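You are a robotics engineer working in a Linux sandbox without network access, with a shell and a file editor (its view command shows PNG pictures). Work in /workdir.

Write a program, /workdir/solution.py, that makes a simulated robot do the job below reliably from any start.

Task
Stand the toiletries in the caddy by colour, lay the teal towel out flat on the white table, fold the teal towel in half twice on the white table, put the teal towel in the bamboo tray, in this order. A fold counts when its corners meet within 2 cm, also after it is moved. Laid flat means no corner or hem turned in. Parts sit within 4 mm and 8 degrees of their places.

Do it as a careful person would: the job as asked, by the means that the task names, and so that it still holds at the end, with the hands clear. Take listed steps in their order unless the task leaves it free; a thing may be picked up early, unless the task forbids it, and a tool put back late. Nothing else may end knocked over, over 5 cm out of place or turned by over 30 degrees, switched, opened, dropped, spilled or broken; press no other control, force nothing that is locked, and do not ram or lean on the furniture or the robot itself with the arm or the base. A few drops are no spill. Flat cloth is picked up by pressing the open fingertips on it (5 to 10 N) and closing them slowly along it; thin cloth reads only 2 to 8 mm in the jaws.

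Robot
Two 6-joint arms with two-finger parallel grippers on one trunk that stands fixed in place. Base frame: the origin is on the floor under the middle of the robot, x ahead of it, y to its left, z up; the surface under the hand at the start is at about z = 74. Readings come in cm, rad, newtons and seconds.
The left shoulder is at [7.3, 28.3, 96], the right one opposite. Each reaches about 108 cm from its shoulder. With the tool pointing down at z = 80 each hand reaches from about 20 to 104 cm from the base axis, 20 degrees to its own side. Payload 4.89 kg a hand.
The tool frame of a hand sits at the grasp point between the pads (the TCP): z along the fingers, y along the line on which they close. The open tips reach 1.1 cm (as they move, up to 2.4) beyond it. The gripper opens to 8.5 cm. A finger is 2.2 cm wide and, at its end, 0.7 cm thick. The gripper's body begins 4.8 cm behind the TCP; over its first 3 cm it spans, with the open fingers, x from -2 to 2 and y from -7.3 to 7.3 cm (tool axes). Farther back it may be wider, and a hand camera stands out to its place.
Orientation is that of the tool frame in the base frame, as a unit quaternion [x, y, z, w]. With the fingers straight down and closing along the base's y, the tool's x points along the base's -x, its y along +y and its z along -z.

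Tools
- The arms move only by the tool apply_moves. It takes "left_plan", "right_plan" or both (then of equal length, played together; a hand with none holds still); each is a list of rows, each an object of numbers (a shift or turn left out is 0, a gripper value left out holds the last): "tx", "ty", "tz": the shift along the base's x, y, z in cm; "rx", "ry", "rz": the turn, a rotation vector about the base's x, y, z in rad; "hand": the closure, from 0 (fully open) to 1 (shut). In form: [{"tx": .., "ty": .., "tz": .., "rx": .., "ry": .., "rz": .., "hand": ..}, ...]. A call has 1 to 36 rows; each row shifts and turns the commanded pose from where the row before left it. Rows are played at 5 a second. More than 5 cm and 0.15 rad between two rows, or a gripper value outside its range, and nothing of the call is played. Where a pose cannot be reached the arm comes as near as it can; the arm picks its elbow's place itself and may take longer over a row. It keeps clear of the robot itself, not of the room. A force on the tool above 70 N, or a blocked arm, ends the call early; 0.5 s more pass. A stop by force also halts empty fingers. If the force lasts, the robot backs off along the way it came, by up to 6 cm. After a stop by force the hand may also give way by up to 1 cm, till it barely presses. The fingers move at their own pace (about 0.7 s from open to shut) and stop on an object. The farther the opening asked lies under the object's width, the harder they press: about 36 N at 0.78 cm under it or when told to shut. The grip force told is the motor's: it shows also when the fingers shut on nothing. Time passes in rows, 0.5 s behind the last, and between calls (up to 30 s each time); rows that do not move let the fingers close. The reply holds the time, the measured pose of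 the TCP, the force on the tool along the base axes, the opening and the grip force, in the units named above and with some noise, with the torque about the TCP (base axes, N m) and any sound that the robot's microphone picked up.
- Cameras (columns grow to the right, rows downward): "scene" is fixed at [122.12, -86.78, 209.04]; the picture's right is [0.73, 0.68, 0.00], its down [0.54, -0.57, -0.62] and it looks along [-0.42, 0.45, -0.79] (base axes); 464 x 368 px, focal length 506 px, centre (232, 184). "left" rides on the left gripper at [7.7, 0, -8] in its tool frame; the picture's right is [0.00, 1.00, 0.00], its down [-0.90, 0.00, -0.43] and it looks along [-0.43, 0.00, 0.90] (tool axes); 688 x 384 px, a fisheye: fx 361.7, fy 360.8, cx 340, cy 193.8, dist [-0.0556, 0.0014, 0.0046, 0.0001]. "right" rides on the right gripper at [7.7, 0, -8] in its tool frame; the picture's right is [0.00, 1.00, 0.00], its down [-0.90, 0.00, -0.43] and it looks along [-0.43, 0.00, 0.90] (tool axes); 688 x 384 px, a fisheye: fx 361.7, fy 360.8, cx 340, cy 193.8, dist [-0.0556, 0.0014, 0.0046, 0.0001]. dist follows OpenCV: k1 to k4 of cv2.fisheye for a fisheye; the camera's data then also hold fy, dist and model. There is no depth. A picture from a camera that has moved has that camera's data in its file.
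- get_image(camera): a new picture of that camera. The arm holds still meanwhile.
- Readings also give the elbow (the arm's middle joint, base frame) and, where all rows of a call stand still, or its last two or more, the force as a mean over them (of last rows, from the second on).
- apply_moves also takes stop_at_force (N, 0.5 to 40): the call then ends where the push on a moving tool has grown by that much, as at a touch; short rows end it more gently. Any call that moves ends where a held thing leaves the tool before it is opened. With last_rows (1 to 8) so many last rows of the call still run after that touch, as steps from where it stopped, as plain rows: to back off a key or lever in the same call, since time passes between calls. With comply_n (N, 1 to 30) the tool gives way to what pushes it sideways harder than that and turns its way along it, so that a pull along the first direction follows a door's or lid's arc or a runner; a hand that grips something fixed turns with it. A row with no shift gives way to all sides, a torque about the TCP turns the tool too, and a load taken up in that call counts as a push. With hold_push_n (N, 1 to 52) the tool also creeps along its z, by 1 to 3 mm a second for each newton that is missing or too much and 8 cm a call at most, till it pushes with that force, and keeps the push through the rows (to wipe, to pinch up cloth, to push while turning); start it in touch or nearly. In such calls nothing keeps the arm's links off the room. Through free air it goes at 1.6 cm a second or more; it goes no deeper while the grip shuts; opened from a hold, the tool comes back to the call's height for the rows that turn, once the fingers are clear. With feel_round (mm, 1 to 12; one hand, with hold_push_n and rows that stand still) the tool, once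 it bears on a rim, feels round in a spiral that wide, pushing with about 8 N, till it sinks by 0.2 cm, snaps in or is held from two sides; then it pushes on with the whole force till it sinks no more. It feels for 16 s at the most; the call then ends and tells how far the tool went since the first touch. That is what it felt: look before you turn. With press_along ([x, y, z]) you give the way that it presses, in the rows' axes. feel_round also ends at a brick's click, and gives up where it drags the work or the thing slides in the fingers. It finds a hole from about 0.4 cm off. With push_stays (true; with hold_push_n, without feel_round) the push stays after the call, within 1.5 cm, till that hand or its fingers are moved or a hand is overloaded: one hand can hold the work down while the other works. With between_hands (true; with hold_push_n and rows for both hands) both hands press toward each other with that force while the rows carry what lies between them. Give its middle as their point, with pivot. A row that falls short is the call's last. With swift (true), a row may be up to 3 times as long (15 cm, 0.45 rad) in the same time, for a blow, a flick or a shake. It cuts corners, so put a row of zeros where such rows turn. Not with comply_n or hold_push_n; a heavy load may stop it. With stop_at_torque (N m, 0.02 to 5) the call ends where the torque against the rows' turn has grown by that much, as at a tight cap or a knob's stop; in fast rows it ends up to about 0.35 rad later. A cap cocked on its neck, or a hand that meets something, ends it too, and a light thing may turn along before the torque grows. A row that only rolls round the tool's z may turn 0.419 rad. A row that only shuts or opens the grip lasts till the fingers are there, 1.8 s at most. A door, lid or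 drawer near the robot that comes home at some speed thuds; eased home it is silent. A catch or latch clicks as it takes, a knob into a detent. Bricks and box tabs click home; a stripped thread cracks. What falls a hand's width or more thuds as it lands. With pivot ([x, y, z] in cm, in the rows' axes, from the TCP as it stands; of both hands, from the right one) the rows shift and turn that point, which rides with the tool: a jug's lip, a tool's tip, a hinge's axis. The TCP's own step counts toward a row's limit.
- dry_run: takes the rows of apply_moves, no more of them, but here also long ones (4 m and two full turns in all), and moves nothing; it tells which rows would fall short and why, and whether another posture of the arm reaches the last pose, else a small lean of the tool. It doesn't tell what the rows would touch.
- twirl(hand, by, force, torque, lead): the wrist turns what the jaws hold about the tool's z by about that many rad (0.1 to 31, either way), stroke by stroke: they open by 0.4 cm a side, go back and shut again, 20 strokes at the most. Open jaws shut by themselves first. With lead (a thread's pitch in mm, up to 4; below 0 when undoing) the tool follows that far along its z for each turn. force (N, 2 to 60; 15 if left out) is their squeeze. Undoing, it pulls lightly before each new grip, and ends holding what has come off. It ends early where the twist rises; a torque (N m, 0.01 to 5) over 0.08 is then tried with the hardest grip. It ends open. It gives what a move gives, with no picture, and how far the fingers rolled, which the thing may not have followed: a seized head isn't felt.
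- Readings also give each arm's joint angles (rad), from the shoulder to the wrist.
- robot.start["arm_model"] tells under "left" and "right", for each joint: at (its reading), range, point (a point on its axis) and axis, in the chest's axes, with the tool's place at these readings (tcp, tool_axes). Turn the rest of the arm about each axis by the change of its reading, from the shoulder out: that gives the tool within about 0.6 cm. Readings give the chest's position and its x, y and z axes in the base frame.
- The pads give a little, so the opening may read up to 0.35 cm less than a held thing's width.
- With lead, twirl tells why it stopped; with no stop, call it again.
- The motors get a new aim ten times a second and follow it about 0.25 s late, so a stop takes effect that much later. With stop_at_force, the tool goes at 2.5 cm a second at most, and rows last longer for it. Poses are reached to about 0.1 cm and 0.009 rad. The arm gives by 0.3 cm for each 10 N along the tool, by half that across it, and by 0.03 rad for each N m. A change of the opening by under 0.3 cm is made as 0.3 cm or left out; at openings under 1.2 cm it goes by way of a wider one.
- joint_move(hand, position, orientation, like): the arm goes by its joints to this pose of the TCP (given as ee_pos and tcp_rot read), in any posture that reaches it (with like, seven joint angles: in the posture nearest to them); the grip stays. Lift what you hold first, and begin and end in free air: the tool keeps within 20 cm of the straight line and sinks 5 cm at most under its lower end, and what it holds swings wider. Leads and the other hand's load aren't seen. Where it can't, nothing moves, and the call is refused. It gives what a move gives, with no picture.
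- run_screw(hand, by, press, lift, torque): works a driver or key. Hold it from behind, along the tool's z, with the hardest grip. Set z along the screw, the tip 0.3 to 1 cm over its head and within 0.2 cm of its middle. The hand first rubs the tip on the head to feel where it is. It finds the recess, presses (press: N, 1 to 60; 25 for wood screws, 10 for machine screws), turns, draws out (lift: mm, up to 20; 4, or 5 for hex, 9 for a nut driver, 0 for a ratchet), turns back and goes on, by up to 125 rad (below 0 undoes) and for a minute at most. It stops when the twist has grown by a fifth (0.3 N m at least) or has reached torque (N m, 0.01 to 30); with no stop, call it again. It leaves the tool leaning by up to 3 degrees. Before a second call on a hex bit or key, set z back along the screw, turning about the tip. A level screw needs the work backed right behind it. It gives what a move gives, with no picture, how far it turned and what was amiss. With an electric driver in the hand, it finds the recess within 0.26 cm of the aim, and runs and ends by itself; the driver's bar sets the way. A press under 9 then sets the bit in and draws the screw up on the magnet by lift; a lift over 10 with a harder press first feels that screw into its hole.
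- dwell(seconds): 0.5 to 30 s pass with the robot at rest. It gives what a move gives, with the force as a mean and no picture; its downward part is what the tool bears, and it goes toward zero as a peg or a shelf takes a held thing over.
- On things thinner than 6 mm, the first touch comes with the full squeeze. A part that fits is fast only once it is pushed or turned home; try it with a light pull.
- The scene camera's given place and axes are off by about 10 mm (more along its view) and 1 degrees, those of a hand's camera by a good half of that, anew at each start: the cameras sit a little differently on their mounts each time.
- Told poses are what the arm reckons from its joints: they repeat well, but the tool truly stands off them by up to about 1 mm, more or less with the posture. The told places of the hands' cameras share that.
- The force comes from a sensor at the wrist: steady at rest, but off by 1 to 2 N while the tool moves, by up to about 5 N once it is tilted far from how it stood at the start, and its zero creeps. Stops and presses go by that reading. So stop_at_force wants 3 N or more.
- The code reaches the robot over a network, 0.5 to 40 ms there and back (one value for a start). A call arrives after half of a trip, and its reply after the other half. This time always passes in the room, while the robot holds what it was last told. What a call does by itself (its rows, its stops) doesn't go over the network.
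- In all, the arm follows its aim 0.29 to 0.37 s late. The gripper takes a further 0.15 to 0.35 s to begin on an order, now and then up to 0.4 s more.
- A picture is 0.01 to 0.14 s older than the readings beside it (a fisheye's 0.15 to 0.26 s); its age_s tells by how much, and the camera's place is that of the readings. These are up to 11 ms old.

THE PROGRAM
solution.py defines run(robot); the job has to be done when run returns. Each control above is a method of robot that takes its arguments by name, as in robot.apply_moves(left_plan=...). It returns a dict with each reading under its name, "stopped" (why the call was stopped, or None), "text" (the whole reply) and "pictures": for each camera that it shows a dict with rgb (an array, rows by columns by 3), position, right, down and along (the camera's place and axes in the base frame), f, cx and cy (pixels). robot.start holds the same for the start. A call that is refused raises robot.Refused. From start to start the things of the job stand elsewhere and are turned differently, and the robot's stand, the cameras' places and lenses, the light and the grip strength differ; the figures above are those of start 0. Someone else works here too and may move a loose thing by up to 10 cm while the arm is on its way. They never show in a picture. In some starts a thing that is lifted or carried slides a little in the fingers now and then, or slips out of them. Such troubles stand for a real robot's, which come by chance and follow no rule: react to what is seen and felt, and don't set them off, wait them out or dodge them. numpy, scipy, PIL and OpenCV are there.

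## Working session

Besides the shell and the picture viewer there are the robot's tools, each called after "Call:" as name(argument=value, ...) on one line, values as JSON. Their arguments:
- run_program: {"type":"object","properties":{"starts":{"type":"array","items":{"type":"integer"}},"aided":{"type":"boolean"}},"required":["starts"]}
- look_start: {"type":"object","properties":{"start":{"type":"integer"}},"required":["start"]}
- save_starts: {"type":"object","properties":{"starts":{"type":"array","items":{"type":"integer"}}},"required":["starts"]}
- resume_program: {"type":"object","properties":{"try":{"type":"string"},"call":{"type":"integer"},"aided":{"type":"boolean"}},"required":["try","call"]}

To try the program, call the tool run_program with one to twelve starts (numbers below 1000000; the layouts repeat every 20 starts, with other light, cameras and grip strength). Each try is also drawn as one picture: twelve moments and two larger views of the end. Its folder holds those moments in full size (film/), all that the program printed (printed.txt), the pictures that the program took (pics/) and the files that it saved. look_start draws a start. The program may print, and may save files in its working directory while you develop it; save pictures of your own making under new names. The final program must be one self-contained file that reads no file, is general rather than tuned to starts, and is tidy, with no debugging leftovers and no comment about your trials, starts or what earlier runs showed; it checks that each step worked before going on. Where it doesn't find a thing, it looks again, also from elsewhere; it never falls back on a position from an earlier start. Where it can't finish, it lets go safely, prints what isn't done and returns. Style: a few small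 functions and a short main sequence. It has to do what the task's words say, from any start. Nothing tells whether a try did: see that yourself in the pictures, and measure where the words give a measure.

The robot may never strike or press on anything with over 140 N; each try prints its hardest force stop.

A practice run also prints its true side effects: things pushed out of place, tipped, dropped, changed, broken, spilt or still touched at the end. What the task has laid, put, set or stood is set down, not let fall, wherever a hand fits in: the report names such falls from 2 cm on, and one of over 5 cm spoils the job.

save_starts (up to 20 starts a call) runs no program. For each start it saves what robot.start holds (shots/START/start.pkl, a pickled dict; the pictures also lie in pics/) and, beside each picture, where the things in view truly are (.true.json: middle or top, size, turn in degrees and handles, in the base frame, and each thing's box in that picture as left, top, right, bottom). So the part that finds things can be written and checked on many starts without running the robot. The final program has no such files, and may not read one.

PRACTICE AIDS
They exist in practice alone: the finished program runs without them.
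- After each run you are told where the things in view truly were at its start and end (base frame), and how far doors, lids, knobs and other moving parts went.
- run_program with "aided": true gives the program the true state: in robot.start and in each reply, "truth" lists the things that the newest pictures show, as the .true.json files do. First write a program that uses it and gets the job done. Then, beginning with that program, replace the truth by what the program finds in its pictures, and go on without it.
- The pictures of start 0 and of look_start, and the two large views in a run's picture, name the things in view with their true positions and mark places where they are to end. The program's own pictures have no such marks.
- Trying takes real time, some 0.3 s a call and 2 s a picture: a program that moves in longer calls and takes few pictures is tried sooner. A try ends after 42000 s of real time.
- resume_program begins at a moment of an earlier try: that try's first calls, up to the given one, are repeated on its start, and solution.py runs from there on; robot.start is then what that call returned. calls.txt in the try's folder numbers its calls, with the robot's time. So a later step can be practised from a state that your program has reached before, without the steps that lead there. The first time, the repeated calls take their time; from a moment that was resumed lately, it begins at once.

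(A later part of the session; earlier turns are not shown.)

```bash
cd /workdir && cat src/e_items.py
```

```text
# ---------------------------------------------------------------- getting to know the room

ASIDE = {LEFT: posed([48, 34], 114), RIGHT: posed([48, -42], 114)}
GRIP_HEIGHT = 4.2    # the fingertips, above a toiletry's foot
SKIM = 1.3           # how high over the table a toiletry is carried, so that it has not far to fall
SQUEEZE = -0.6       # the least reckoned clearance with which the fingers still feel their way down


def survey(arms):
    """Find the table and what is on it, and learn how the hand cameras truly sit."""
    room = arms.room
    views = [View(arms.robot.start["pictures"][hand]) for hand in BOTH]
    for x, y, pitch in ((46, 23, 0.6), (58, 24, 0.3), (50, 16, 0.0), (42, 20, 0.3)):
        arms.move({hand: [posed([x, y * SIDE[hand]], 108, 0, pitch)] for hand in BOTH})
        views += [arms.look(hand) for hand in BOTH]
        find_table(room, views)
        find_vase(room, views)
        room.tray, room.caddy = find_tray(room, views), find_caddy(room, views[::2])
        if len(views) > 4 and room.tray is not None and room.caddy is not None:
            break
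    else:
        raise Trouble("the tray or the caddy is not to be seen")
    calibrate(arms, RIGHT, ((45, 1.2, 0, 0), (30, 1.6, 0, 6), (32, 0, 0.44, -5), (35, -1.6, 0.7, 0)))
    arms.travel({RIGHT: ASIDE[RIGHT]})
    views = views[::2] + calibrate(arms, LEFT, ((38, 0, 0.44, 0), (25, 2.0, 0.44, 7), (25, 0, 0.2, -7),
                                                (25, -0.8, 0, 7), (25, -2.0, 0.44, -7)))
    for view in views:
        view.remount(arms.mount[LEFT])
    for name in SIZES:
        remember(room, name, max((find_item(room, view, name) for view in views), key=lambda found: found[1])[0])
    cells = grid(room.low, room.high, 2.0)
    room.posts["towel"] = lifted(lifted(cells[evidence(views, "teal", lifted(cells, TABLE_Z + 1)) > 0], 1), TABLE_Z - 2)


def calibrate(arms, hand, stands):
    """Look at the caddy from these distances, yaws, pitches and offsets, and fit the camera's mount."""
    room = arms.room
    if hand == RIGHT:
        arms.travel({LEFT: posed([66, 28], 112)})
    for _ in range(3):
        views = [arms.inspect(hand, on_caddy(room.caddy, [0, 0]) + aside * lifted(unit(yaw + np.pi / 2), 0),
                              distance, yaw, pitch) for distance, yaw, pitch, aside in stands]
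        frame = find_caddy(room, views[-2:])
        frame, mount, counts = fit_caddy(views, room.caddy if frame is None else frame, np.zeros(6), (20, 10, 4, 2))
        log("cal", hand, mount[:3], np.degrees(mount[3:]), counts, caddy_error(frame))  #D
        if max(counts) > 90:
            set_caddy(room, frame)
        if sorted(counts)[1] > 90:
            arms.mount[hand] = mount
            return views
    raise Trouble(f"the {hand} camera does not get a good look at the caddy")


def set_caddy(room, frame):
    room.caddy = frame
    room.posts["caddy"] = box_posts(frame, CADDY_SIZE, CADDY_TOP, 1.8)
    for name, item in room.items.items():
        if item.seated:
            remember(room, name, seat(room, name))


def remember(room, name, item):
    room.items.pop(name, None) if item is None else room.items.update({name: item})
    room.posts[name] = np.zeros((0, 4)) if item is None else item.posts()


def seat(room, name):
    """The toiletry as it stands in its own place in the caddy."""
    item = Item(name, on_caddy(room.caddy, [PLACES[name], 0], CADDY_FLOOR),
                Rotation.from_euler("z", room.caddy[2]).as_matrix())
    item.seated = True
    return item


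def track_caddy(arms, view):
    """Correct the caddy's place by this view, or look for it anew. Returns whether it was where expected."""
    room = arms.room
    frame, _, (count,) = fit_caddy([view], room.caddy, reaches=(6, 3, 2))
    log("   caddy", count, caddy_error(frame))  #D
    if count >= 40:
        set_caddy(room, frame)
        return True
    for yaw in (0, 1.2, -1.2):
        view = arms.inspect(LEFT, on_caddy(room.caddy, [0, 0]), 40, yaw, 0.2, floor=CRUISE_Z + 3)
        frame = find_caddy(room, [view])
        if frame is not None:
            frame, _, (count,) = fit_caddy([view], frame)
            if count >= 50:
                there = norm(frame - room.caddy) < 0.5
                set_caddy(room, frame)
                return there
    raise Trouble("the caddy is not to be seen")


def confirm(arms, views, item, yaw):
    """Look at what the views take for this item from other sides. Returns it once two views agree, or else None."""
    for turn in (-1.5, 1.5, -0.7):
        views.append(arms.inspect(LEFT, item.middle(), 22, yaw + turn, -0.1))
        again = find_item(arms.room, views[-1], item.name)[0]
        for guess in (again, item) if again else (item,):
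            both, score = fit_item(views[-2:], guess, (6, 4, 2))
            log("   both", round(score, 2), both.stands(), item_error(both))  #D
            if score > 0.39 and both.stands():
                return both
            if score > 0.39 and again and not (item.stands() or again.stands()):
                return right_way_round(views[-2:] + [arms.inspect(LEFT, both.middle(), 24)], both)
        item = again or item
    return None


def locate(arms, name):
    """Find a toiletry on the table: where it was last seen, else anywhere."""
    room = arms.room
    spots = [[x, y] for y in (0.8, 0.55, 0.25) for x in (0.25, 0.7)] * TABLE_SIZE + room.low
    stands = [(lifted(spot, TABLE_Z), 42, 0) for spot in spots]
    if name in room.items:
        stands = [(room.items[name].middle(), distance, yaw) for distance, yaw in ((23, 0.7), (38, -0.5))] + stands
    for point, distance, yaw in stands:
        view = arms.inspect(LEFT, point, distance, yaw, -0.1)
        if (item := find_item(room, view, name)[0]) and (item := confirm(arms, [view], item, yaw)):
            remember(room, name, item)
            return item
    raise Trouble(f"the {name} toiletry is not to be seen")


# ---------------------------------------------------------------- standing the toiletries in the caddy

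def way_down(arms, item, poses, widths):
    """For each pose that grips this item, the clearance on the way down to it with these openings."""
    but = (item.name, "caddy") if item.seated else (item.name,)
    return np.array([min(arms.room.clearance(LEFT, [raised(pose, up) for up in (0, 3, 7, 13)], width, but).min(), 1.6)
                     for pose, width in zip(poses, np.broadcast_to(widths, len(poses)))])


def upright_grips(item, pitch):
    """Poses that grip a standing item at this pitch, and the width that each holds."""
    step = np.pi / 2 if item.name == SOAP else np.pi / 12
    yaws = np.arange(-np.pi, np.pi, step) + heading(item.axes[:, 0]) % step * (item.name == SOAP)
    across = np.abs(np.sin(yaws - heading(item.axes[:, 0]))) > 0.7
    return posed(item.foot[:2], item.foot[2] + GRIP_HEIGHT, yaws, pitch), np.where(across, item.size[0], item.size[1])


def plan_grip(arms, item, pitches=(0, 0.2, 0.4, -0.2, 0.6, -0.4)):
    """The best way to take a standing item and put it in its place: clearance, both poses and the width held."""
    best, goal = None, seat(arms.room, item.name)
    for pitch in pitches:
        (takes, widths), (puts, put_widths) = upright_grips(item, pitch), upright_grips(goal, pitch)
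        take_gaps, put_gaps = way_down(arms, item, takes, widths + 2.2), way_down(arms, goal, puts, put_widths + 1.0)
        gaps = np.minimum.outer(take_gaps, put_gaps) - 9 * np.not_equal.outer(widths, put_widths)
        turns = np.abs(np.subtract.outer(takes[:, 3], puts[:, 3])) + np.abs(takes[:, 3:4]) + np.abs(puts[:, 3])
        scores = gaps + 0.2 * np.add.outer(take_gaps, put_gaps) - 0.8 * abs(pitch) - 0.04 * turns - 0.1 * put_widths
        i, j = np.unravel_index(scores.argmax(), scores.shape)
        if best is None or scores[i, j] > best[0]:
            best = scores[i, j], gaps[i, j], takes[i], puts[j], widths[i]
    return best[1:]


def holds(arms, width):
    return abs(arms.width(LEFT) - width + 0.1) < 0.45


def let_go(arms, width):
    """Open a little, so that the item can right itself between the fingers, and rise."""
    arms.grip([LEFT], [width + 0.3] * 3 + [width + 1.0])
    arms.move({LEFT: [at_height(arms.pose[LEFT], max(CRUISE_Z, arms.pose[LEFT][2]))]}, step=2.0)


def take(arms, item, pose, width):
    """Grip the item, if a last look finds it still in its place. Returns whether it is held."""
    opening = min(width + 2.2, OPEN)
    arms.travel({LEFT: raised(pose, 9)}, width=opening)
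    seen, score = fit_item([arms.look(LEFT)], item, (8, 4, 2))
    log("   over", round(score, 2), item_error(seen))  #D
    if score < 0.12 or norm(seen.middle() - item.middle()) > 0.7:
        return False
    if not arms.move({LEFT: [pose]}, step=1.5, stop_at_force=5):
        arms.grip([LEFT], np.linspace(width + 1.4, width - 0.8, 6))
        log("   grip", arms.width(LEFT), width)  #D
        if holds(arms, width):
            return True
    let_go(arms, opening - 1.0)
    return False


def low_way(room, item, poses, width):
    """The way through these poses, raised where the held item or the hand would not pass."""
    way, posts = sampled([poses], 1.5)[0], np.vstack(list(room.posts.values()))
    reach = norm(item.size[:2]) / 2 if item.stands() else item.size[2] - 2
    under = norm(way[:, None, :2] - posts[:, :2]) < posts[:, 2] + reach + 0.7
    ground = np.where(under, np.maximum(posts[:, 3], CADDY_TOP) + SKIM, TABLE_Z).max(1)
    way[:, 2] = np.maximum(way[:, 2], ground + SKIM + GRIP_HEIGHT)
    tight = way[:, 2] < CRUISE_Z
    while tight.any():
        tight[tight] = room.clearance(LEFT, way[tight], width) < 0.7
        way[tight, 2] += 1.5
        tight &= way[:, 2] < CRUISE_Z
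    return at_height(way, ndimage.maximum_filter1d(way[:, 2], 3))


def carry(arms, item, goal, width):
    """Take the held item to just over this pose: low, if it is known where all else stands."""
    room, here = arms.room, arms.pose[LEFT]
    room.posts.pop(item.name, None)
    floor = here[2] if len(room.items) == len(SIZES) else CRUISE_Z
    steps = posed(np.r_[[[0, 0]], 8 * unit(room.caddy[2] + np.arange(4) * np.pi / 2)])
    ways = [low_way(room, item, at_height([here, here + out, goal + back, goal], floor), width)
            for out, back in itertools.product(steps, repeat=2)]
    for way in sorted(ways, key=lambda way: (way[:, 2] - TABLE_Z - GRIP_HEIGHT).sum())[:5]:
        if arms.clearance({LEFT: way}, width) > 0.3 and arms.reaches({LEFT: way}):
            arms.move({LEFT: way}, step=1.6, persist=False)
            break
    else:
        log("   high")  #D
        arms.travel({LEFT: at_height(goal, CRUISE_Z)}, step=2.2)
    log("   carried", (way[:, 2] - TABLE_Z - GRIP_HEIGHT).round().astype(int), arms.width(LEFT), arms.pose[LEFT])  #D
    if arms.reply["stopped"] or not holds(arms, width):
        raise Trouble(f"the {item.name} toiletry has slipped")


def set_down(arms, item, pose, width):
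    """Set the held item on the table by this pose, or else where the hand is, feeling for the table."""
    if holds(arms, width):
        with contextlib.suppress(Trouble):
            carry(arms, item, pose, width)
    if holds(arms, width):
        arms.move({LEFT: [at_height(arms.pose[LEFT], min(pose[2], arms.pose[LEFT][2]) - 1)]}, step=0.2, stop_at_force=4)


def leave(arms, name, width):
    """Let the item go and see where it has come to rest: in its place, or elsewhere."""
    room, below = arms.room, lifted(arms.pose[LEFT][:2], TABLE_Z)
    remember(room, name, Item(name, below, np.eye(3)))
    let_go(arms, width)
    if not (in_box(below, room.caddy, np.add(CADDY_SIZE, 3)) and seen_seated(arms, name)):
        locate(arms, name)


def rim_contact(arms):
    """Press the held item lightly on what stops it, and tell from the torque where on its foot that is."""
    loads = []
    for by in (-0.13, 0.55):
        arms.move({LEFT: [raised(arms.pose[LEFT], by)]})
        arms.reply = arms.robot.dwell(seconds=0.5)
        loads.append(np.r_[arms.force(LEFT), arms.reply["left_ft_torque"]])
    force, torque = np.split(loads[0] - loads[1], 2)
    foot = TIP * tool_axes(arms.pose[LEFT])[:, 2] - GRIP_HEIGHT * UP
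    log("      load", force, torque)  #D
    return np.cross(UP, 100 * torque - np.cross(foot, force))[:2] / max(force[2], 1) * (force[2] > 1)


def ease_in(arms, name, pose, width):
    """Lower the item into its hole; where it meets the rim, lift it and shift away from there."""
    rim, shift, last = pose[2] + CADDY_TOP - CADDY_FLOOR, np.zeros(2), np.zeros(2)
    for _ in range(10):
        aim = pose + posed(turned(shift, arms.room.caddy[2]), -0.5)
        arms.move({LEFT: [at_height(aim, arms.pose[LEFT][2])]})
        arms.move({LEFT: [aim]}, step=0.15, stop_at_force=4)
        log("   down", round(arms.pose[LEFT][2] - rim, 2), truth_offset(name))  #D
        if not holds(arms, width) or arms.pose[LEFT][2] > rim + 0.8:
            break
        if arms.pose[LEFT][2] < rim - 1.0:
            return arms.grip([LEFT], [width - 0.8] * 3, hold_push_n=4, press_along=[0, 0, -1])
        contact = turned(rim_contact(arms), -arms.room.caddy[2]) / SIZES[name][:2]
        away = -contact / (norm(contact) + 1e-6)
        log("      away", away, contact)  #D
        shift, last = 0.7 * shift + away * (0.17 if away @ last > 0.7 else 0.1), away
    arms.move({LEFT: [raised(arms.pose[LEFT], 2 * SKIM * holds(arms, width))]}, step=1.5)
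    raise Trouble(f"the {name} toiletry has slid in the fingers or does not find its hole")


def square_up(arms, soap, width):
    """Close once on the two faces of the soap that are not this far apart: that sets it true to the hand."""
    poses, widths = map(np.concatenate, zip(*(upright_grips(soap, pitch) for pitch in (0, 0.3, -0.3))))
    gaps = way_down(arms, soap, poses, widths + 2.2) - 9 * (widths == width)
    k = np.argmax(gaps - np.abs(poses[:, 3:5]) @ [0.04, 0.8])
    if gaps[k] > 0.3 and take(arms, soap, poses[k], widths[k]):
        let_go(arms, widths[k])


def line_up(arms, item, put, width):
    """Bring the held item to just over its hole and look at the caddy from there. Returns the pose that seats it."""
    room, yaw = arms.room, put[3] - arms.room.caddy[2]
    carry(arms, item, put, width)
    for above in (2 * SKIM, 5.0, 9.0):
        arms.move({LEFT: [at_height(put, CADDY_TOP + GRIP_HEIGHT + above)]}, step=1.0, stop_at_force=5)
        view = arms.look(LEFT)
        log("   look", above, fit_caddy([view], room.caddy, reaches=(6, 3, 2))[2])  #D
        if fit_caddy([view], room.caddy, reaches=(6, 3, 2))[2][0] >= 40:
            break
    if not (holds(arms, width) and track_caddy(arms, view)):
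        raise Trouble("the toiletry has slipped or the caddy has moved")
    return np.r_[seat(room, item.name).at([0, 0, GRIP_HEIGHT]), put[3] + wrap(room.caddy[2] + yaw - put[3]), put[4:]]


def stow(arms, item):
    """Take a standing item to its place in the caddy, or else put it back."""
    gap, pose, put, width = plan_grip(arms, item)
    log(item.name, item_error(item), "gap", round(gap, 2), pose, put, width)  #D
    if gap < SQUEEZE:
        raise Trouble(f"there is no room to take the {item.name} toiletry")
    if item.name == SOAP:
        square_up(arms, item, width)
    if take(arms, item, pose, width):
        try:
            ease_in(arms, item.name, line_up(arms, item, put, width), width)
        except Trouble:
            set_down(arms, item, pose, width)
        leave(arms, item.name, width)


def plan_righting(arms, item, width, lean, sense):
    """Clearance and poses to take a lying item by a grip that leans toward its top and to set it on a free spot.

    From a good lean it is swung upright; else it is laid there so that it can be taken that way next.
    """
    room, point, upright = arms.room, item.at([0, 0, GRIP_HEIGHT - 0.8]), lean > 0.3
    pose = posed(point[:2], max(TABLE_Z + 0.5 + 0.8 * abs(lean), point[2] - 0.6),
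                 heading(sense * item.axes[:, 2]), sense * lean)
    spots = grid([35, -10], [80, 40], 5).reshape(-1, 2)
    z, pitch = (TABLE_Z + GRIP_HEIGHT - 0.8, sense * (lean - np.pi / 2)) if upright else pose[[2, 4]]
    puts = posed(spots[np.argsort(-room.free_gap(spots))[:16], None], z, np.arange(-3, 3.1, 0.5), pitch).reshape(-1, 6)
    then = raised(puts, 7) if upright else posed(puts[:, :2], z + 0.7, puts[:, 3], sense * 0.8)
    gaps = np.min([room.clearance(LEFT, poses, width + 1, [item.name]) for poses in (puts, raised(puts, 14), then)], 0)
    k = np.argmax(np.minimum(gaps, 3) + 0.3 * np.minimum(room.free_gap(puts[:, :2]), 10)
                  - 0.05 * norm(puts[:, :2] - [55, 15]) - 0.1 * abs(puts[:, 3] - pose[3]))
    return min(way_down(arms, item, [pose], width + 2.2)[0], gaps[k]), upright, pose, puts[k]


def draw_clear(arms, item):
    """With the shut fingertips on it, draw a lying item a little way from what it lies against."""
    room, middle, ways = arms.room, item.middle(), unit(np.arange(24) * np.pi / 12)
    room.posts.pop(item.name)
    away = ways[np.argmax(room.free_gap(middle[:2] + 2 * ways))]
    poses = np.array([posed(middle[:2] - 0.5 * away, middle[2] + 1, wrap(heading(away) + turn)) for turn in (0, np.pi)])
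    gaps = way_down(arms, item, poses, 0)
    pose = poses[np.argmax(gaps - 0.1 * np.abs(poses[:, 3]))]
    log("   clear", gaps, pose)  #D
    remember(room, item.name, item)
    if gaps.max() < SQUEEZE:
        raise Trouble(f"there is no room to take the {item.name} toiletry")
    arms.travel({LEFT: raised(pose, 6)}, width=0)
    arms.move({LEFT: [raised(pose, -0.5)]}, step=0.2, stop_at_force=3)
    slide = posed(np.outer(np.clip(np.arange(-1, 3.5, 0.25), 0, 2.6), away))
    arms.play({LEFT: arms.pose[LEFT] + slide}, hold_push_n=4, press_along=[0, 0, -1])
    let_go(arms, 0)


def stand_up(arms, item):
    """Set a lying item on its foot, or at least move it to where that can be done."""
    width = item.size[1 if abs(item.axes[2, 0]) > 0.7 else 0]
    plans = [plan_righting(arms, item, width, lean, sense) for lean in (0.8, 0.6, 0.4, 0, -0.3, -0.6) for sense in (1, -1)]
    gap, upright, pose, put = max(plans, key=lambda plan: min(plan[0], 1.2) + 0.8 * plan[1])
    log(item.name, "lies", item_error(item), "gap", round(gap, 2), pose, put)  #D
    if gap < -0.2:
        draw_clear(arms, item)
    elif take(arms, item, pose, width):
        set_down(arms, item, put, width)
        leave(arms, item.name, width)


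def seen_seated(arms, name):
    """Whether the item's colour and top show in its place in the caddy, from either side. If so, that is noted."""
    for turn in (np.pi / 2, -np.pi / 2, np.pi / 2):
        view = arms.inspect(LEFT, seat(arms.room, name).middle(), 24, wrap(arms.room.caddy[2] + turn), 0.0)
        if track_caddy(arms, view):
            item = seat(arms.room, name)
            facing = item.size[0] / 2 * unit(heading(view.position - item.foot))
            body = item.foot + np.linspace([[0, 0, 0.6], [*facing, 3.2]], [[0, 0, 3], [*facing, 0.68 * item.size[2]]], 9)
            seen, score = fit_item([view], item, (4, 2))
            log("   seated", evidence([view], name, body).T.ravel().round(1), seen.foot - item.foot, round(whiteness(view, item), 2), round(score, 2), truth_offset(name))  #D
            top_fits = score > 0.2 if name == SOAP else whiteness(view, item) > 0.1
            if top_fits and (evidence([view], name, body) > 0.3).sum() >= 4 and norm(seen.foot - item.foot) < 0.6:
                remember(arms.room, name, item)
                return True
    return False


def stand_toiletries(arms):
    """Put each toiletry in its place, those that are easy to get at first, and try again where it fails."""
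    room, tries = arms.room, dict.fromkeys(SIZES, 0)

    def ease(name):
        item = room.items.get(name)
        return (min(plan_grip(arms, item)[0], 1.0) if item and item.stands() else 0) - 0.3 * tries[name]

    while left := [name for name in SIZES if name not in room.items or not room.items[name].seated]:
        name = max(left, key=ease)
        tries[name] += 1
        if tries[name] > 12:
            raise Trouble(f"the {name} toiletry would not go into the caddy")
        try:
            item = locate(arms, name)
            if not (in_box(item.foot, room.caddy, CADDY_SIZE) and seen_seated(arms, name)):
                (stow if item.stands() else stand_up)(arms, item)
        except Trouble as trouble:
            log("TROUBLE", trouble)  #D
            tries[name] += 3
            seen_seated(arms, name)
```

```bash
cd /workdir && cat src/h_fold.py src/i_main.py
```

```text
# ---------------------------------------------------------------- folding the towel

# How deep an edge is held, how far from its ends, with what gap and roll; how far beyond the other edge each hand
# aims it and how far aside, for the layers shift as they bend; how high it is let go, with what roll and opening.
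Fold = collections.namedtuple("Fold", "depth inset gap roll beyond aside height last_roll opening")
FIRST_FOLD = Fold(depth=3.8, inset=2.0, gap=0.8, roll=0.05, beyond=(0.9, 0.5), aside=0.8,
                  height=1.1, last_roll=0.8, opening=3.0)
SECOND_FOLD = Fold(depth=5.6, inset=7.0, gap=1.4, roll=0.25, beyond=(1.7,), aside=0.0,
                   height=2.3, last_roll=0.95, opening=3.6)
DRAG_DEPTH = 3.0
Q = {}  #D


def halved(corners, toward):
    """The corners of a box once it is folded in half this way."""
    a, b, c, d = facing(corners, toward)
    return np.array([a, b, (b + c) / 2, (a + d) / 2])


def plan_fold(arms, corners, fold, toward, other):
    """Ways for the hands that lay an edge over on the opposite one, which lies toward, or None; and their last roll.

    Each begins over the edge and goes on where the hand has shut. The other fold is made toward other.
    """
    a, b, c, d = facing(corners, toward + np.pi)
    along, over = unit(heading(b - a)), unit(heading(c + d - a - b))
    shares = np.array([0, 0, 0.03, 0.25, 0.45, 0.55, 0.75, 0.9, 1])
    ends = sorted(([a, d] + fold.inset * along, [b, c] - fold.inset * along), key=lambda end: -end[0] @ unit(other))
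    lines = [(first + fold.depth * over, last + fold.aside * unit(other) - (fold.depth - beyond) * over)
             for (first, last), beyond in zip(ends, fold.beyond)]
    arch = 0.85 * np.minimum(shares, 1 - shares) * norm(lines[0][0] - lines[0][1]) + [11, 0, 1.5, 1.5, 0, 0, 0, 0, 0]
    landing = np.outer(np.arange(len(shares)) == 0, -(fold.depth + 1) / 2 * over)
    for roll in np.arange(fold.last_roll, 0.45, -0.15):
        rolls = np.r_[0, np.interp(shares[1:], [0, 0.5, 1], [-fold.roll, 0.1, roll])]
        grips = [variants(p + np.outer(shares, q - p) + landing, LOW + fold.height * shares + arch,
                          heading(over) + np.pi / 2, rolls) for p, q in lines]
        for ways in assign(arms, grips, PINCH)[:1]:
            return ways, roll
    return None, 0


def curves(start, angle, end, last_angle):
    """Smooth lines from a place and direction to another, as rows of x, y and direction; short and gentle ones first."""
    t, found = np.linspace(0, 1, 25)[:, None], []
    for lead, trail in itertools.product((5, 12, 22, 35), repeat=2):
        points = np.array([start, start + lead * unit(angle), end - trail * unit(last_angle), end])[:, None]
        for _ in range(2):
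            points = (1 - t) * points[:-1] + t * points[1:]
        found.append(lifted((1 - t) * points[0] + t * points[1], np.unwrap(heading(points[1] - points[0]))))
    steps = np.diff(found, axis=1)
    return np.array(found)[np.argsort((norm(steps[..., :2]) + 150 * steps[..., 2] ** 2 / norm(steps[..., :2])).sum(1))]


def plan_drag(arms, corners, ahead):
    """The right hand's way that draws the folded towel, by its end that lies ahead, into the tray; or None.

    It begins over that end. The towel trails the hand round to the tray's far end and over its rim.
    """
    room, (a, b, c, d) = arms.room, facing(corners, ahead)
    ahead, length, inward = heading(a + b - c - d), norm(a + b - c - d) / 2, wrap(room.tray[2], np.pi) + np.pi
    trail, rim = 0.7 * length - DRAG_DEPTH, room.tray[:2] - TRAY_SIZE[0] / 2 * unit(inward)
    onward = np.array([1, 0.5 * length + 10, 0.5 * length + 19])
    for curve in curves(0.15 * (a + b) + 0.35 * (c + d), ahead, rim - (3 + 0.7 * length) * unit(inward), inward):
        xy = curve[:, :2] + trail * unit(curve[:, 2])
        edges = np.array([p + side * norm(a - b) / 2 * unit(curve[:, 2] + np.pi / 2) for p in (curve[:, :2], xy) for side in (1, -1)])
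        xy = np.vstack([xy[0] + (DRAG_DEPTH + 1) / 2 * unit(ahead), xy[0], xy, xy[-1] + np.outer(onward, unit(inward))])
        heights = TABLE_Z + np.r_[12, 0.9, [3] * len(curve), 5.5, 5.5, 2.2]
        ways = variants(xy, heights, ahead + np.pi / 2, np.r_[0, [SCOOP_ROLL] * (len(xy) - 3), 0.1, -0.15])
        ways[..., 3] += np.pad(curve[:, 2] - curve[0, 2], (2, 3), "edge")
        if room.free_gap(edges).min() > 0 and np.abs(np.diff(curve[:, 2])).max() < 0.8:
            for choice in assign(arms, [ways[np.abs(ways[:, 0, 4]) < 0.2]], PINCH, [RIGHT])[:1]:
                return choice
    return None


def plan_folds(arms, corners):
    """The directions of the two folds, across the short side first, that leave the hands the most room; or None."""
    long, best = heading(np.diff(corners, axis=0)[sides(corners)[:2].argmax()]), (0, None)
    for first, second in itertools.product((long + np.pi / 2, long - np.pi / 2), (long, long + np.pi)):
        half = halved(corners, first)
        ease = plan_fold(arms, corners, FIRST_FOLD, first, second)[1] * plan_fold(arms, half, SECOND_FOLD, second, first)[1]
        if ease > best[0] and (ways := plan_drag(arms, halved(half, second), second + np.pi)):
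            ease -= 0.02 * np.abs(np.diff(ways[RIGHT][:, 3])).sum()
            best = max(best, (ease, (first, second)), key=lambda plan: plan[0])
    return best[1]


def take_edge(arms, cloth, plan, depth, gap):
    """Scoop the towel up where the ways from plan(corners) begin, looking again if it was moved. Returns the ways."""
    for _ in range(3):
        ways = plan(cloth.box())
        if ways and scoop(arms, cloth, {hand: way[1] for hand, way in ways.items()}, depth, gap):
            DEBUG(arms, "pinched", list(ways), ways=[w[[0, 1, -1]].round(2) for w in ways.values()], who=list(ways))  #D
            return ways
        cloth = see_towel(arms)
    raise Trouble("the hands cannot get at the towel's edge")


def fold_in_half(arms, cloth, fold, toward, other):
    """Lay one half of the towel over on the other."""
    TRACK(3 - len(fold.beyond), cloth.middle, toward, other, box=cloth.box())  #D
    ways = take_edge(arms, cloth, lambda corners: plan_fold(arms, corners, fold, toward, other)[0], fold.depth, fold.gap)
    arms.move({hand: way[2:] for hand, way in ways.items()}, step=1.6)
    DEBUG(arms, "down", list(ways))  #D
    release(arms, list(ways), fold.opening, 0.3 * UP)


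def draw_to_tray(arms, cloth, ahead):
    """Draw the folded towel into the tray by its closed end, which lies ahead. Returns how far that turned it."""
    room = arms.room
    tray = find_tray(room, [arms.inspect(RIGHT, lifted(room.tray[:2], TABLE_Z), 42)])
    room.tray = room.tray if tray is None else tray
    TRACK(3, cloth.middle, 0, 0, tray=room.tray)  #D
    way = take_edge(arms, cloth, lambda corners: plan_drag(arms, corners, ahead), DRAG_DEPTH, 0)[RIGHT]
    TRACK(4, cloth.middle, way[-1, 3] - way[0, 3], 0)  #D
    if not arms.move({RIGHT: way[2:-3]}, step=2.0, persist=False):
        DEBUG(arms, "runin", [RIGHT], turn=np.abs(np.diff(way[:, 3])).sum())  #D
        arms.move({RIGHT: way[-3:]}, step=1.5, persist=False)
    DEBUG(arms, "down", [RIGHT])  #D
    release(arms, [RIGHT], 3.4)
    return arms.pose[RIGHT][3] - way[0, 3]


# ---------------------------------------------------------------- checking the folds

def hem_ends(shade):
    """For each cell, how sharply the brightness falls from row to row, all along a line that ends there."""
    wide, narrow = (ndimage.gaussian_filter(shade, (blur, 3), (1, 0)) for blur in (8, 1.5))
    lines = (cv2.line(np.zeros((31, 101)), (50, 15), (0, row), 1) for row in range(3, 28, 2))
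    fall = np.minimum(wide - narrow, 0.04)
    return np.max([cv2.filter2D(fall, -1, line / line.sum(), borderType=cv2.BORDER_CONSTANT) for line in lines], 0)


def layer_corners(view, corner, axes, z):
    """At this corner of the folded towel: the top layer's own corner, and those that stick out farthest."""
    cells = grid([-10, -10], [2, 2], 0.06)
    points = lifted(corner + cells @ axes, z)
    teal = cv2.morphologyEx(view.sample(view.colour("teal"), points), cv2.MORPH_CLOSE, np.ones((7, 7)))
    cloth = ndimage.binary_opening(teal > 0.5, np.ones((3, 3)))
    if cloth.mean() < 0.2:
        raise Trouble("the towel's corner is not to be seen")
    shade = np.log(view.sample(view.value, points) + 0.05)
    shade = teal * shade + (1 - teal) * (np.median(shade[cloth]) - 0.6)
    ends = np.minimum(hem_ends(shade), hem_ends(shade.T).T) * ndimage.minimum_filter(view.sample(view.clear, points), 25)
    top = cells.reshape(-1, 2)[np.argmax((ends > 0.027) + ends - 0.01 * cells.sum(-1))]
    outermost = cells[cloth][np.argmax(cells[cloth] @ unit(np.array([0.35, 0.8, 1.2])).T, 0)]
    return corner + np.vstack([top, outermost]) @ axes


def see_corners(arms, cloth, toward, other):
    """Look from right above at the towel's corner that lies these two ways. Returns the layers' corners there."""
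    corners = cloth.box()
    k = np.argmax(corners @ (unit(toward) + unit(other)))
    hand, idle = BOTH if corners[k, 1] > 3 else BOTH[::-1]
    z = 2 * cloth.z - arms.room.ground(cloth.middle) - 0.3
    arms.travel({idle: ASIDE[idle]})
    view = arms.inspect(hand, lifted(corners[k], z), 24, floor=TABLE_Z + 7)
    KEEP(arms, view, hand, cloth, k)  #D
    return layer_corners(view, corners[k], unit(heading(corners[k] - corners[[k - 1, k - 3]])), z)


def see_folded(arms, size):
    """The towel, if it now fills a box of this size."""
    cloth = see_towel(arms)
    DONE(cloth)  #D
    log("   SIZE", sides(cloth.box()), round(cloth.area))  #D
    if np.abs(np.sort(sides(cloth.box())) - np.repeat(size, 2) - 0.6).max() > 1.8 or cloth.area < 0.9 * size.prod():
        raise Trouble("the towel does not lie neatly folded")
    return cloth


def check_meeting(corners, limit):
    log("   CHECK", norm(corners - corners[:, None]).max())  #D
    if norm(corners - corners[:, None]).max() > limit:
        raise Trouble("the towel's corners do not meet")


# ---------------------------------------------------------------- the job

MEETING_LIMITS = np.minimum(np.linspace(1.3, 2.4, 12), 2.0)   # try by try, how far apart the corners that show may lie


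def lay_flat(arms):
    """Spread the towel till it lies flat with room to fold it. Returns it and the directions of the two folds."""
    arms.room.posts.pop("towel", None)
    let_go_at, areas = np.zeros((0, 2)), []
    for tries in range(20):
        cloth = see_towel(arms)
        corners, least = cloth.rectangle(), np.repeat(TOWEL, 2) - (1.0 if tries < 4 else 1.8)
        SEEN(cloth, tries)  #D
        if tries and corners is not None and (np.sort(sides(corners)) > least).all():
            if directions := plan_folds(arms, cloth.box()):
                return cloth, directions
        let_go_at = spread(arms, cloth, let_go_at, areas)
        areas.append(cloth.area)
    raise Trouble("the towel would not lie flat")


def fold_twice(arms, cloth, first, second, limit):
    """Fold the flat towel these two ways, and see that its corners meet within limit. Returns it."""
    fold_in_half(arms, cloth, FIRST_FOLD, first, second)
    cloth = see_folded(arms, TOWEL / [2, 1])
    for end in (second + np.pi, second):
        lower = see_corners(arms, cloth, first, end)
        check_meeting(lower, MEETING_LIMITS[-1] + 0.1)
    fold_in_half(arms, cloth, SECOND_FOLD, second, first)
    cloth = see_folded(arms, TOWEL / 2)
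    lowest = lower - FIRST_FOLD.aside / 2 * unit(second)
    check_meeting(np.vstack([lowest, lower, see_corners(arms, cloth, first, second)]), limit + 0.4)
    return cloth


def put_in_tray(arms, cloth, first, second, limit):
    """Take the towel, folded these two ways, into the tray, and see that its corners still meet within limit."""
    for _ in range(3):
        first, second = draw_to_tray(arms, cloth, second + np.pi) + np.array([first, second])
        cloth = see_folded(arms, TOWEL / 2)
        if in_box(cloth.outline, arms.room.tray, TRAY_SIZE).all():
            return check_meeting(see_corners(arms, cloth, first, second), limit)
    raise Trouble("the towel would not go into the tray")


def see_to_towel(arms, limit):
    """Lay the towel flat, fold it twice and put it in the tray."""
    cloth, directions = lay_flat(arms)
    cloth = fold_twice(arms, cloth, *directions, limit)
    put_in_tray(arms, cloth, *directions, limit)


def check_toiletries(arms):
    """Look whether each toiletry still stands in its place, and put back any that does not."""
    for name in SIZES:
        if not seen_seated(arms, name):
            remember(arms.room, name, None)
    stand_toiletries(arms)


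def free_hands(arms):
    """Set down whatever a hand still holds, and take both hands up and out of the way."""
    with contextlib.suppress(Trouble, arms.robot.Refused):
        arms.note(arms.robot.dwell(seconds=0.5), BOTH)
        for hand in BOTH:
            if arms.reply[hand + "_grip_force"] > 5:
                arms.move({hand: [at_height(arms.pose[hand], LOW)]}, step=0.4, stop_at_force=4)
                release(arms, [hand], 5.5)
        arms.travel(ASIDE)


def attempt(arms, what, step, tries=((), ())):
    """Do a step, with the arguments of one try after another, till it works. Returns whether it did, or says why not."""
    for arguments in tries:
        try:
            step(arms, *arguments)
            return True
        except (Trouble, arms.robot.Refused) as trouble:
            log("TROUBLE", what, trouble)  #D
            reason = trouble
            free_hands(arms)
    print(f"Not done: {what}, as {reason}.")
    return False


def run(robot):
    arms = Arms(robot, Room())
    if attempt(arms, "the whole job", survey):
        stood = attempt(arms, "standing the toiletries in the caddy", stand_toiletries)
        attempt(arms, "folding the towel and putting it in the tray", see_to_towel, zip(MEETING_LIMITS))
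        if stood:
            attempt(arms, "keeping the toiletries in the caddy", check_toiletries)
    free_hands(arms)
```

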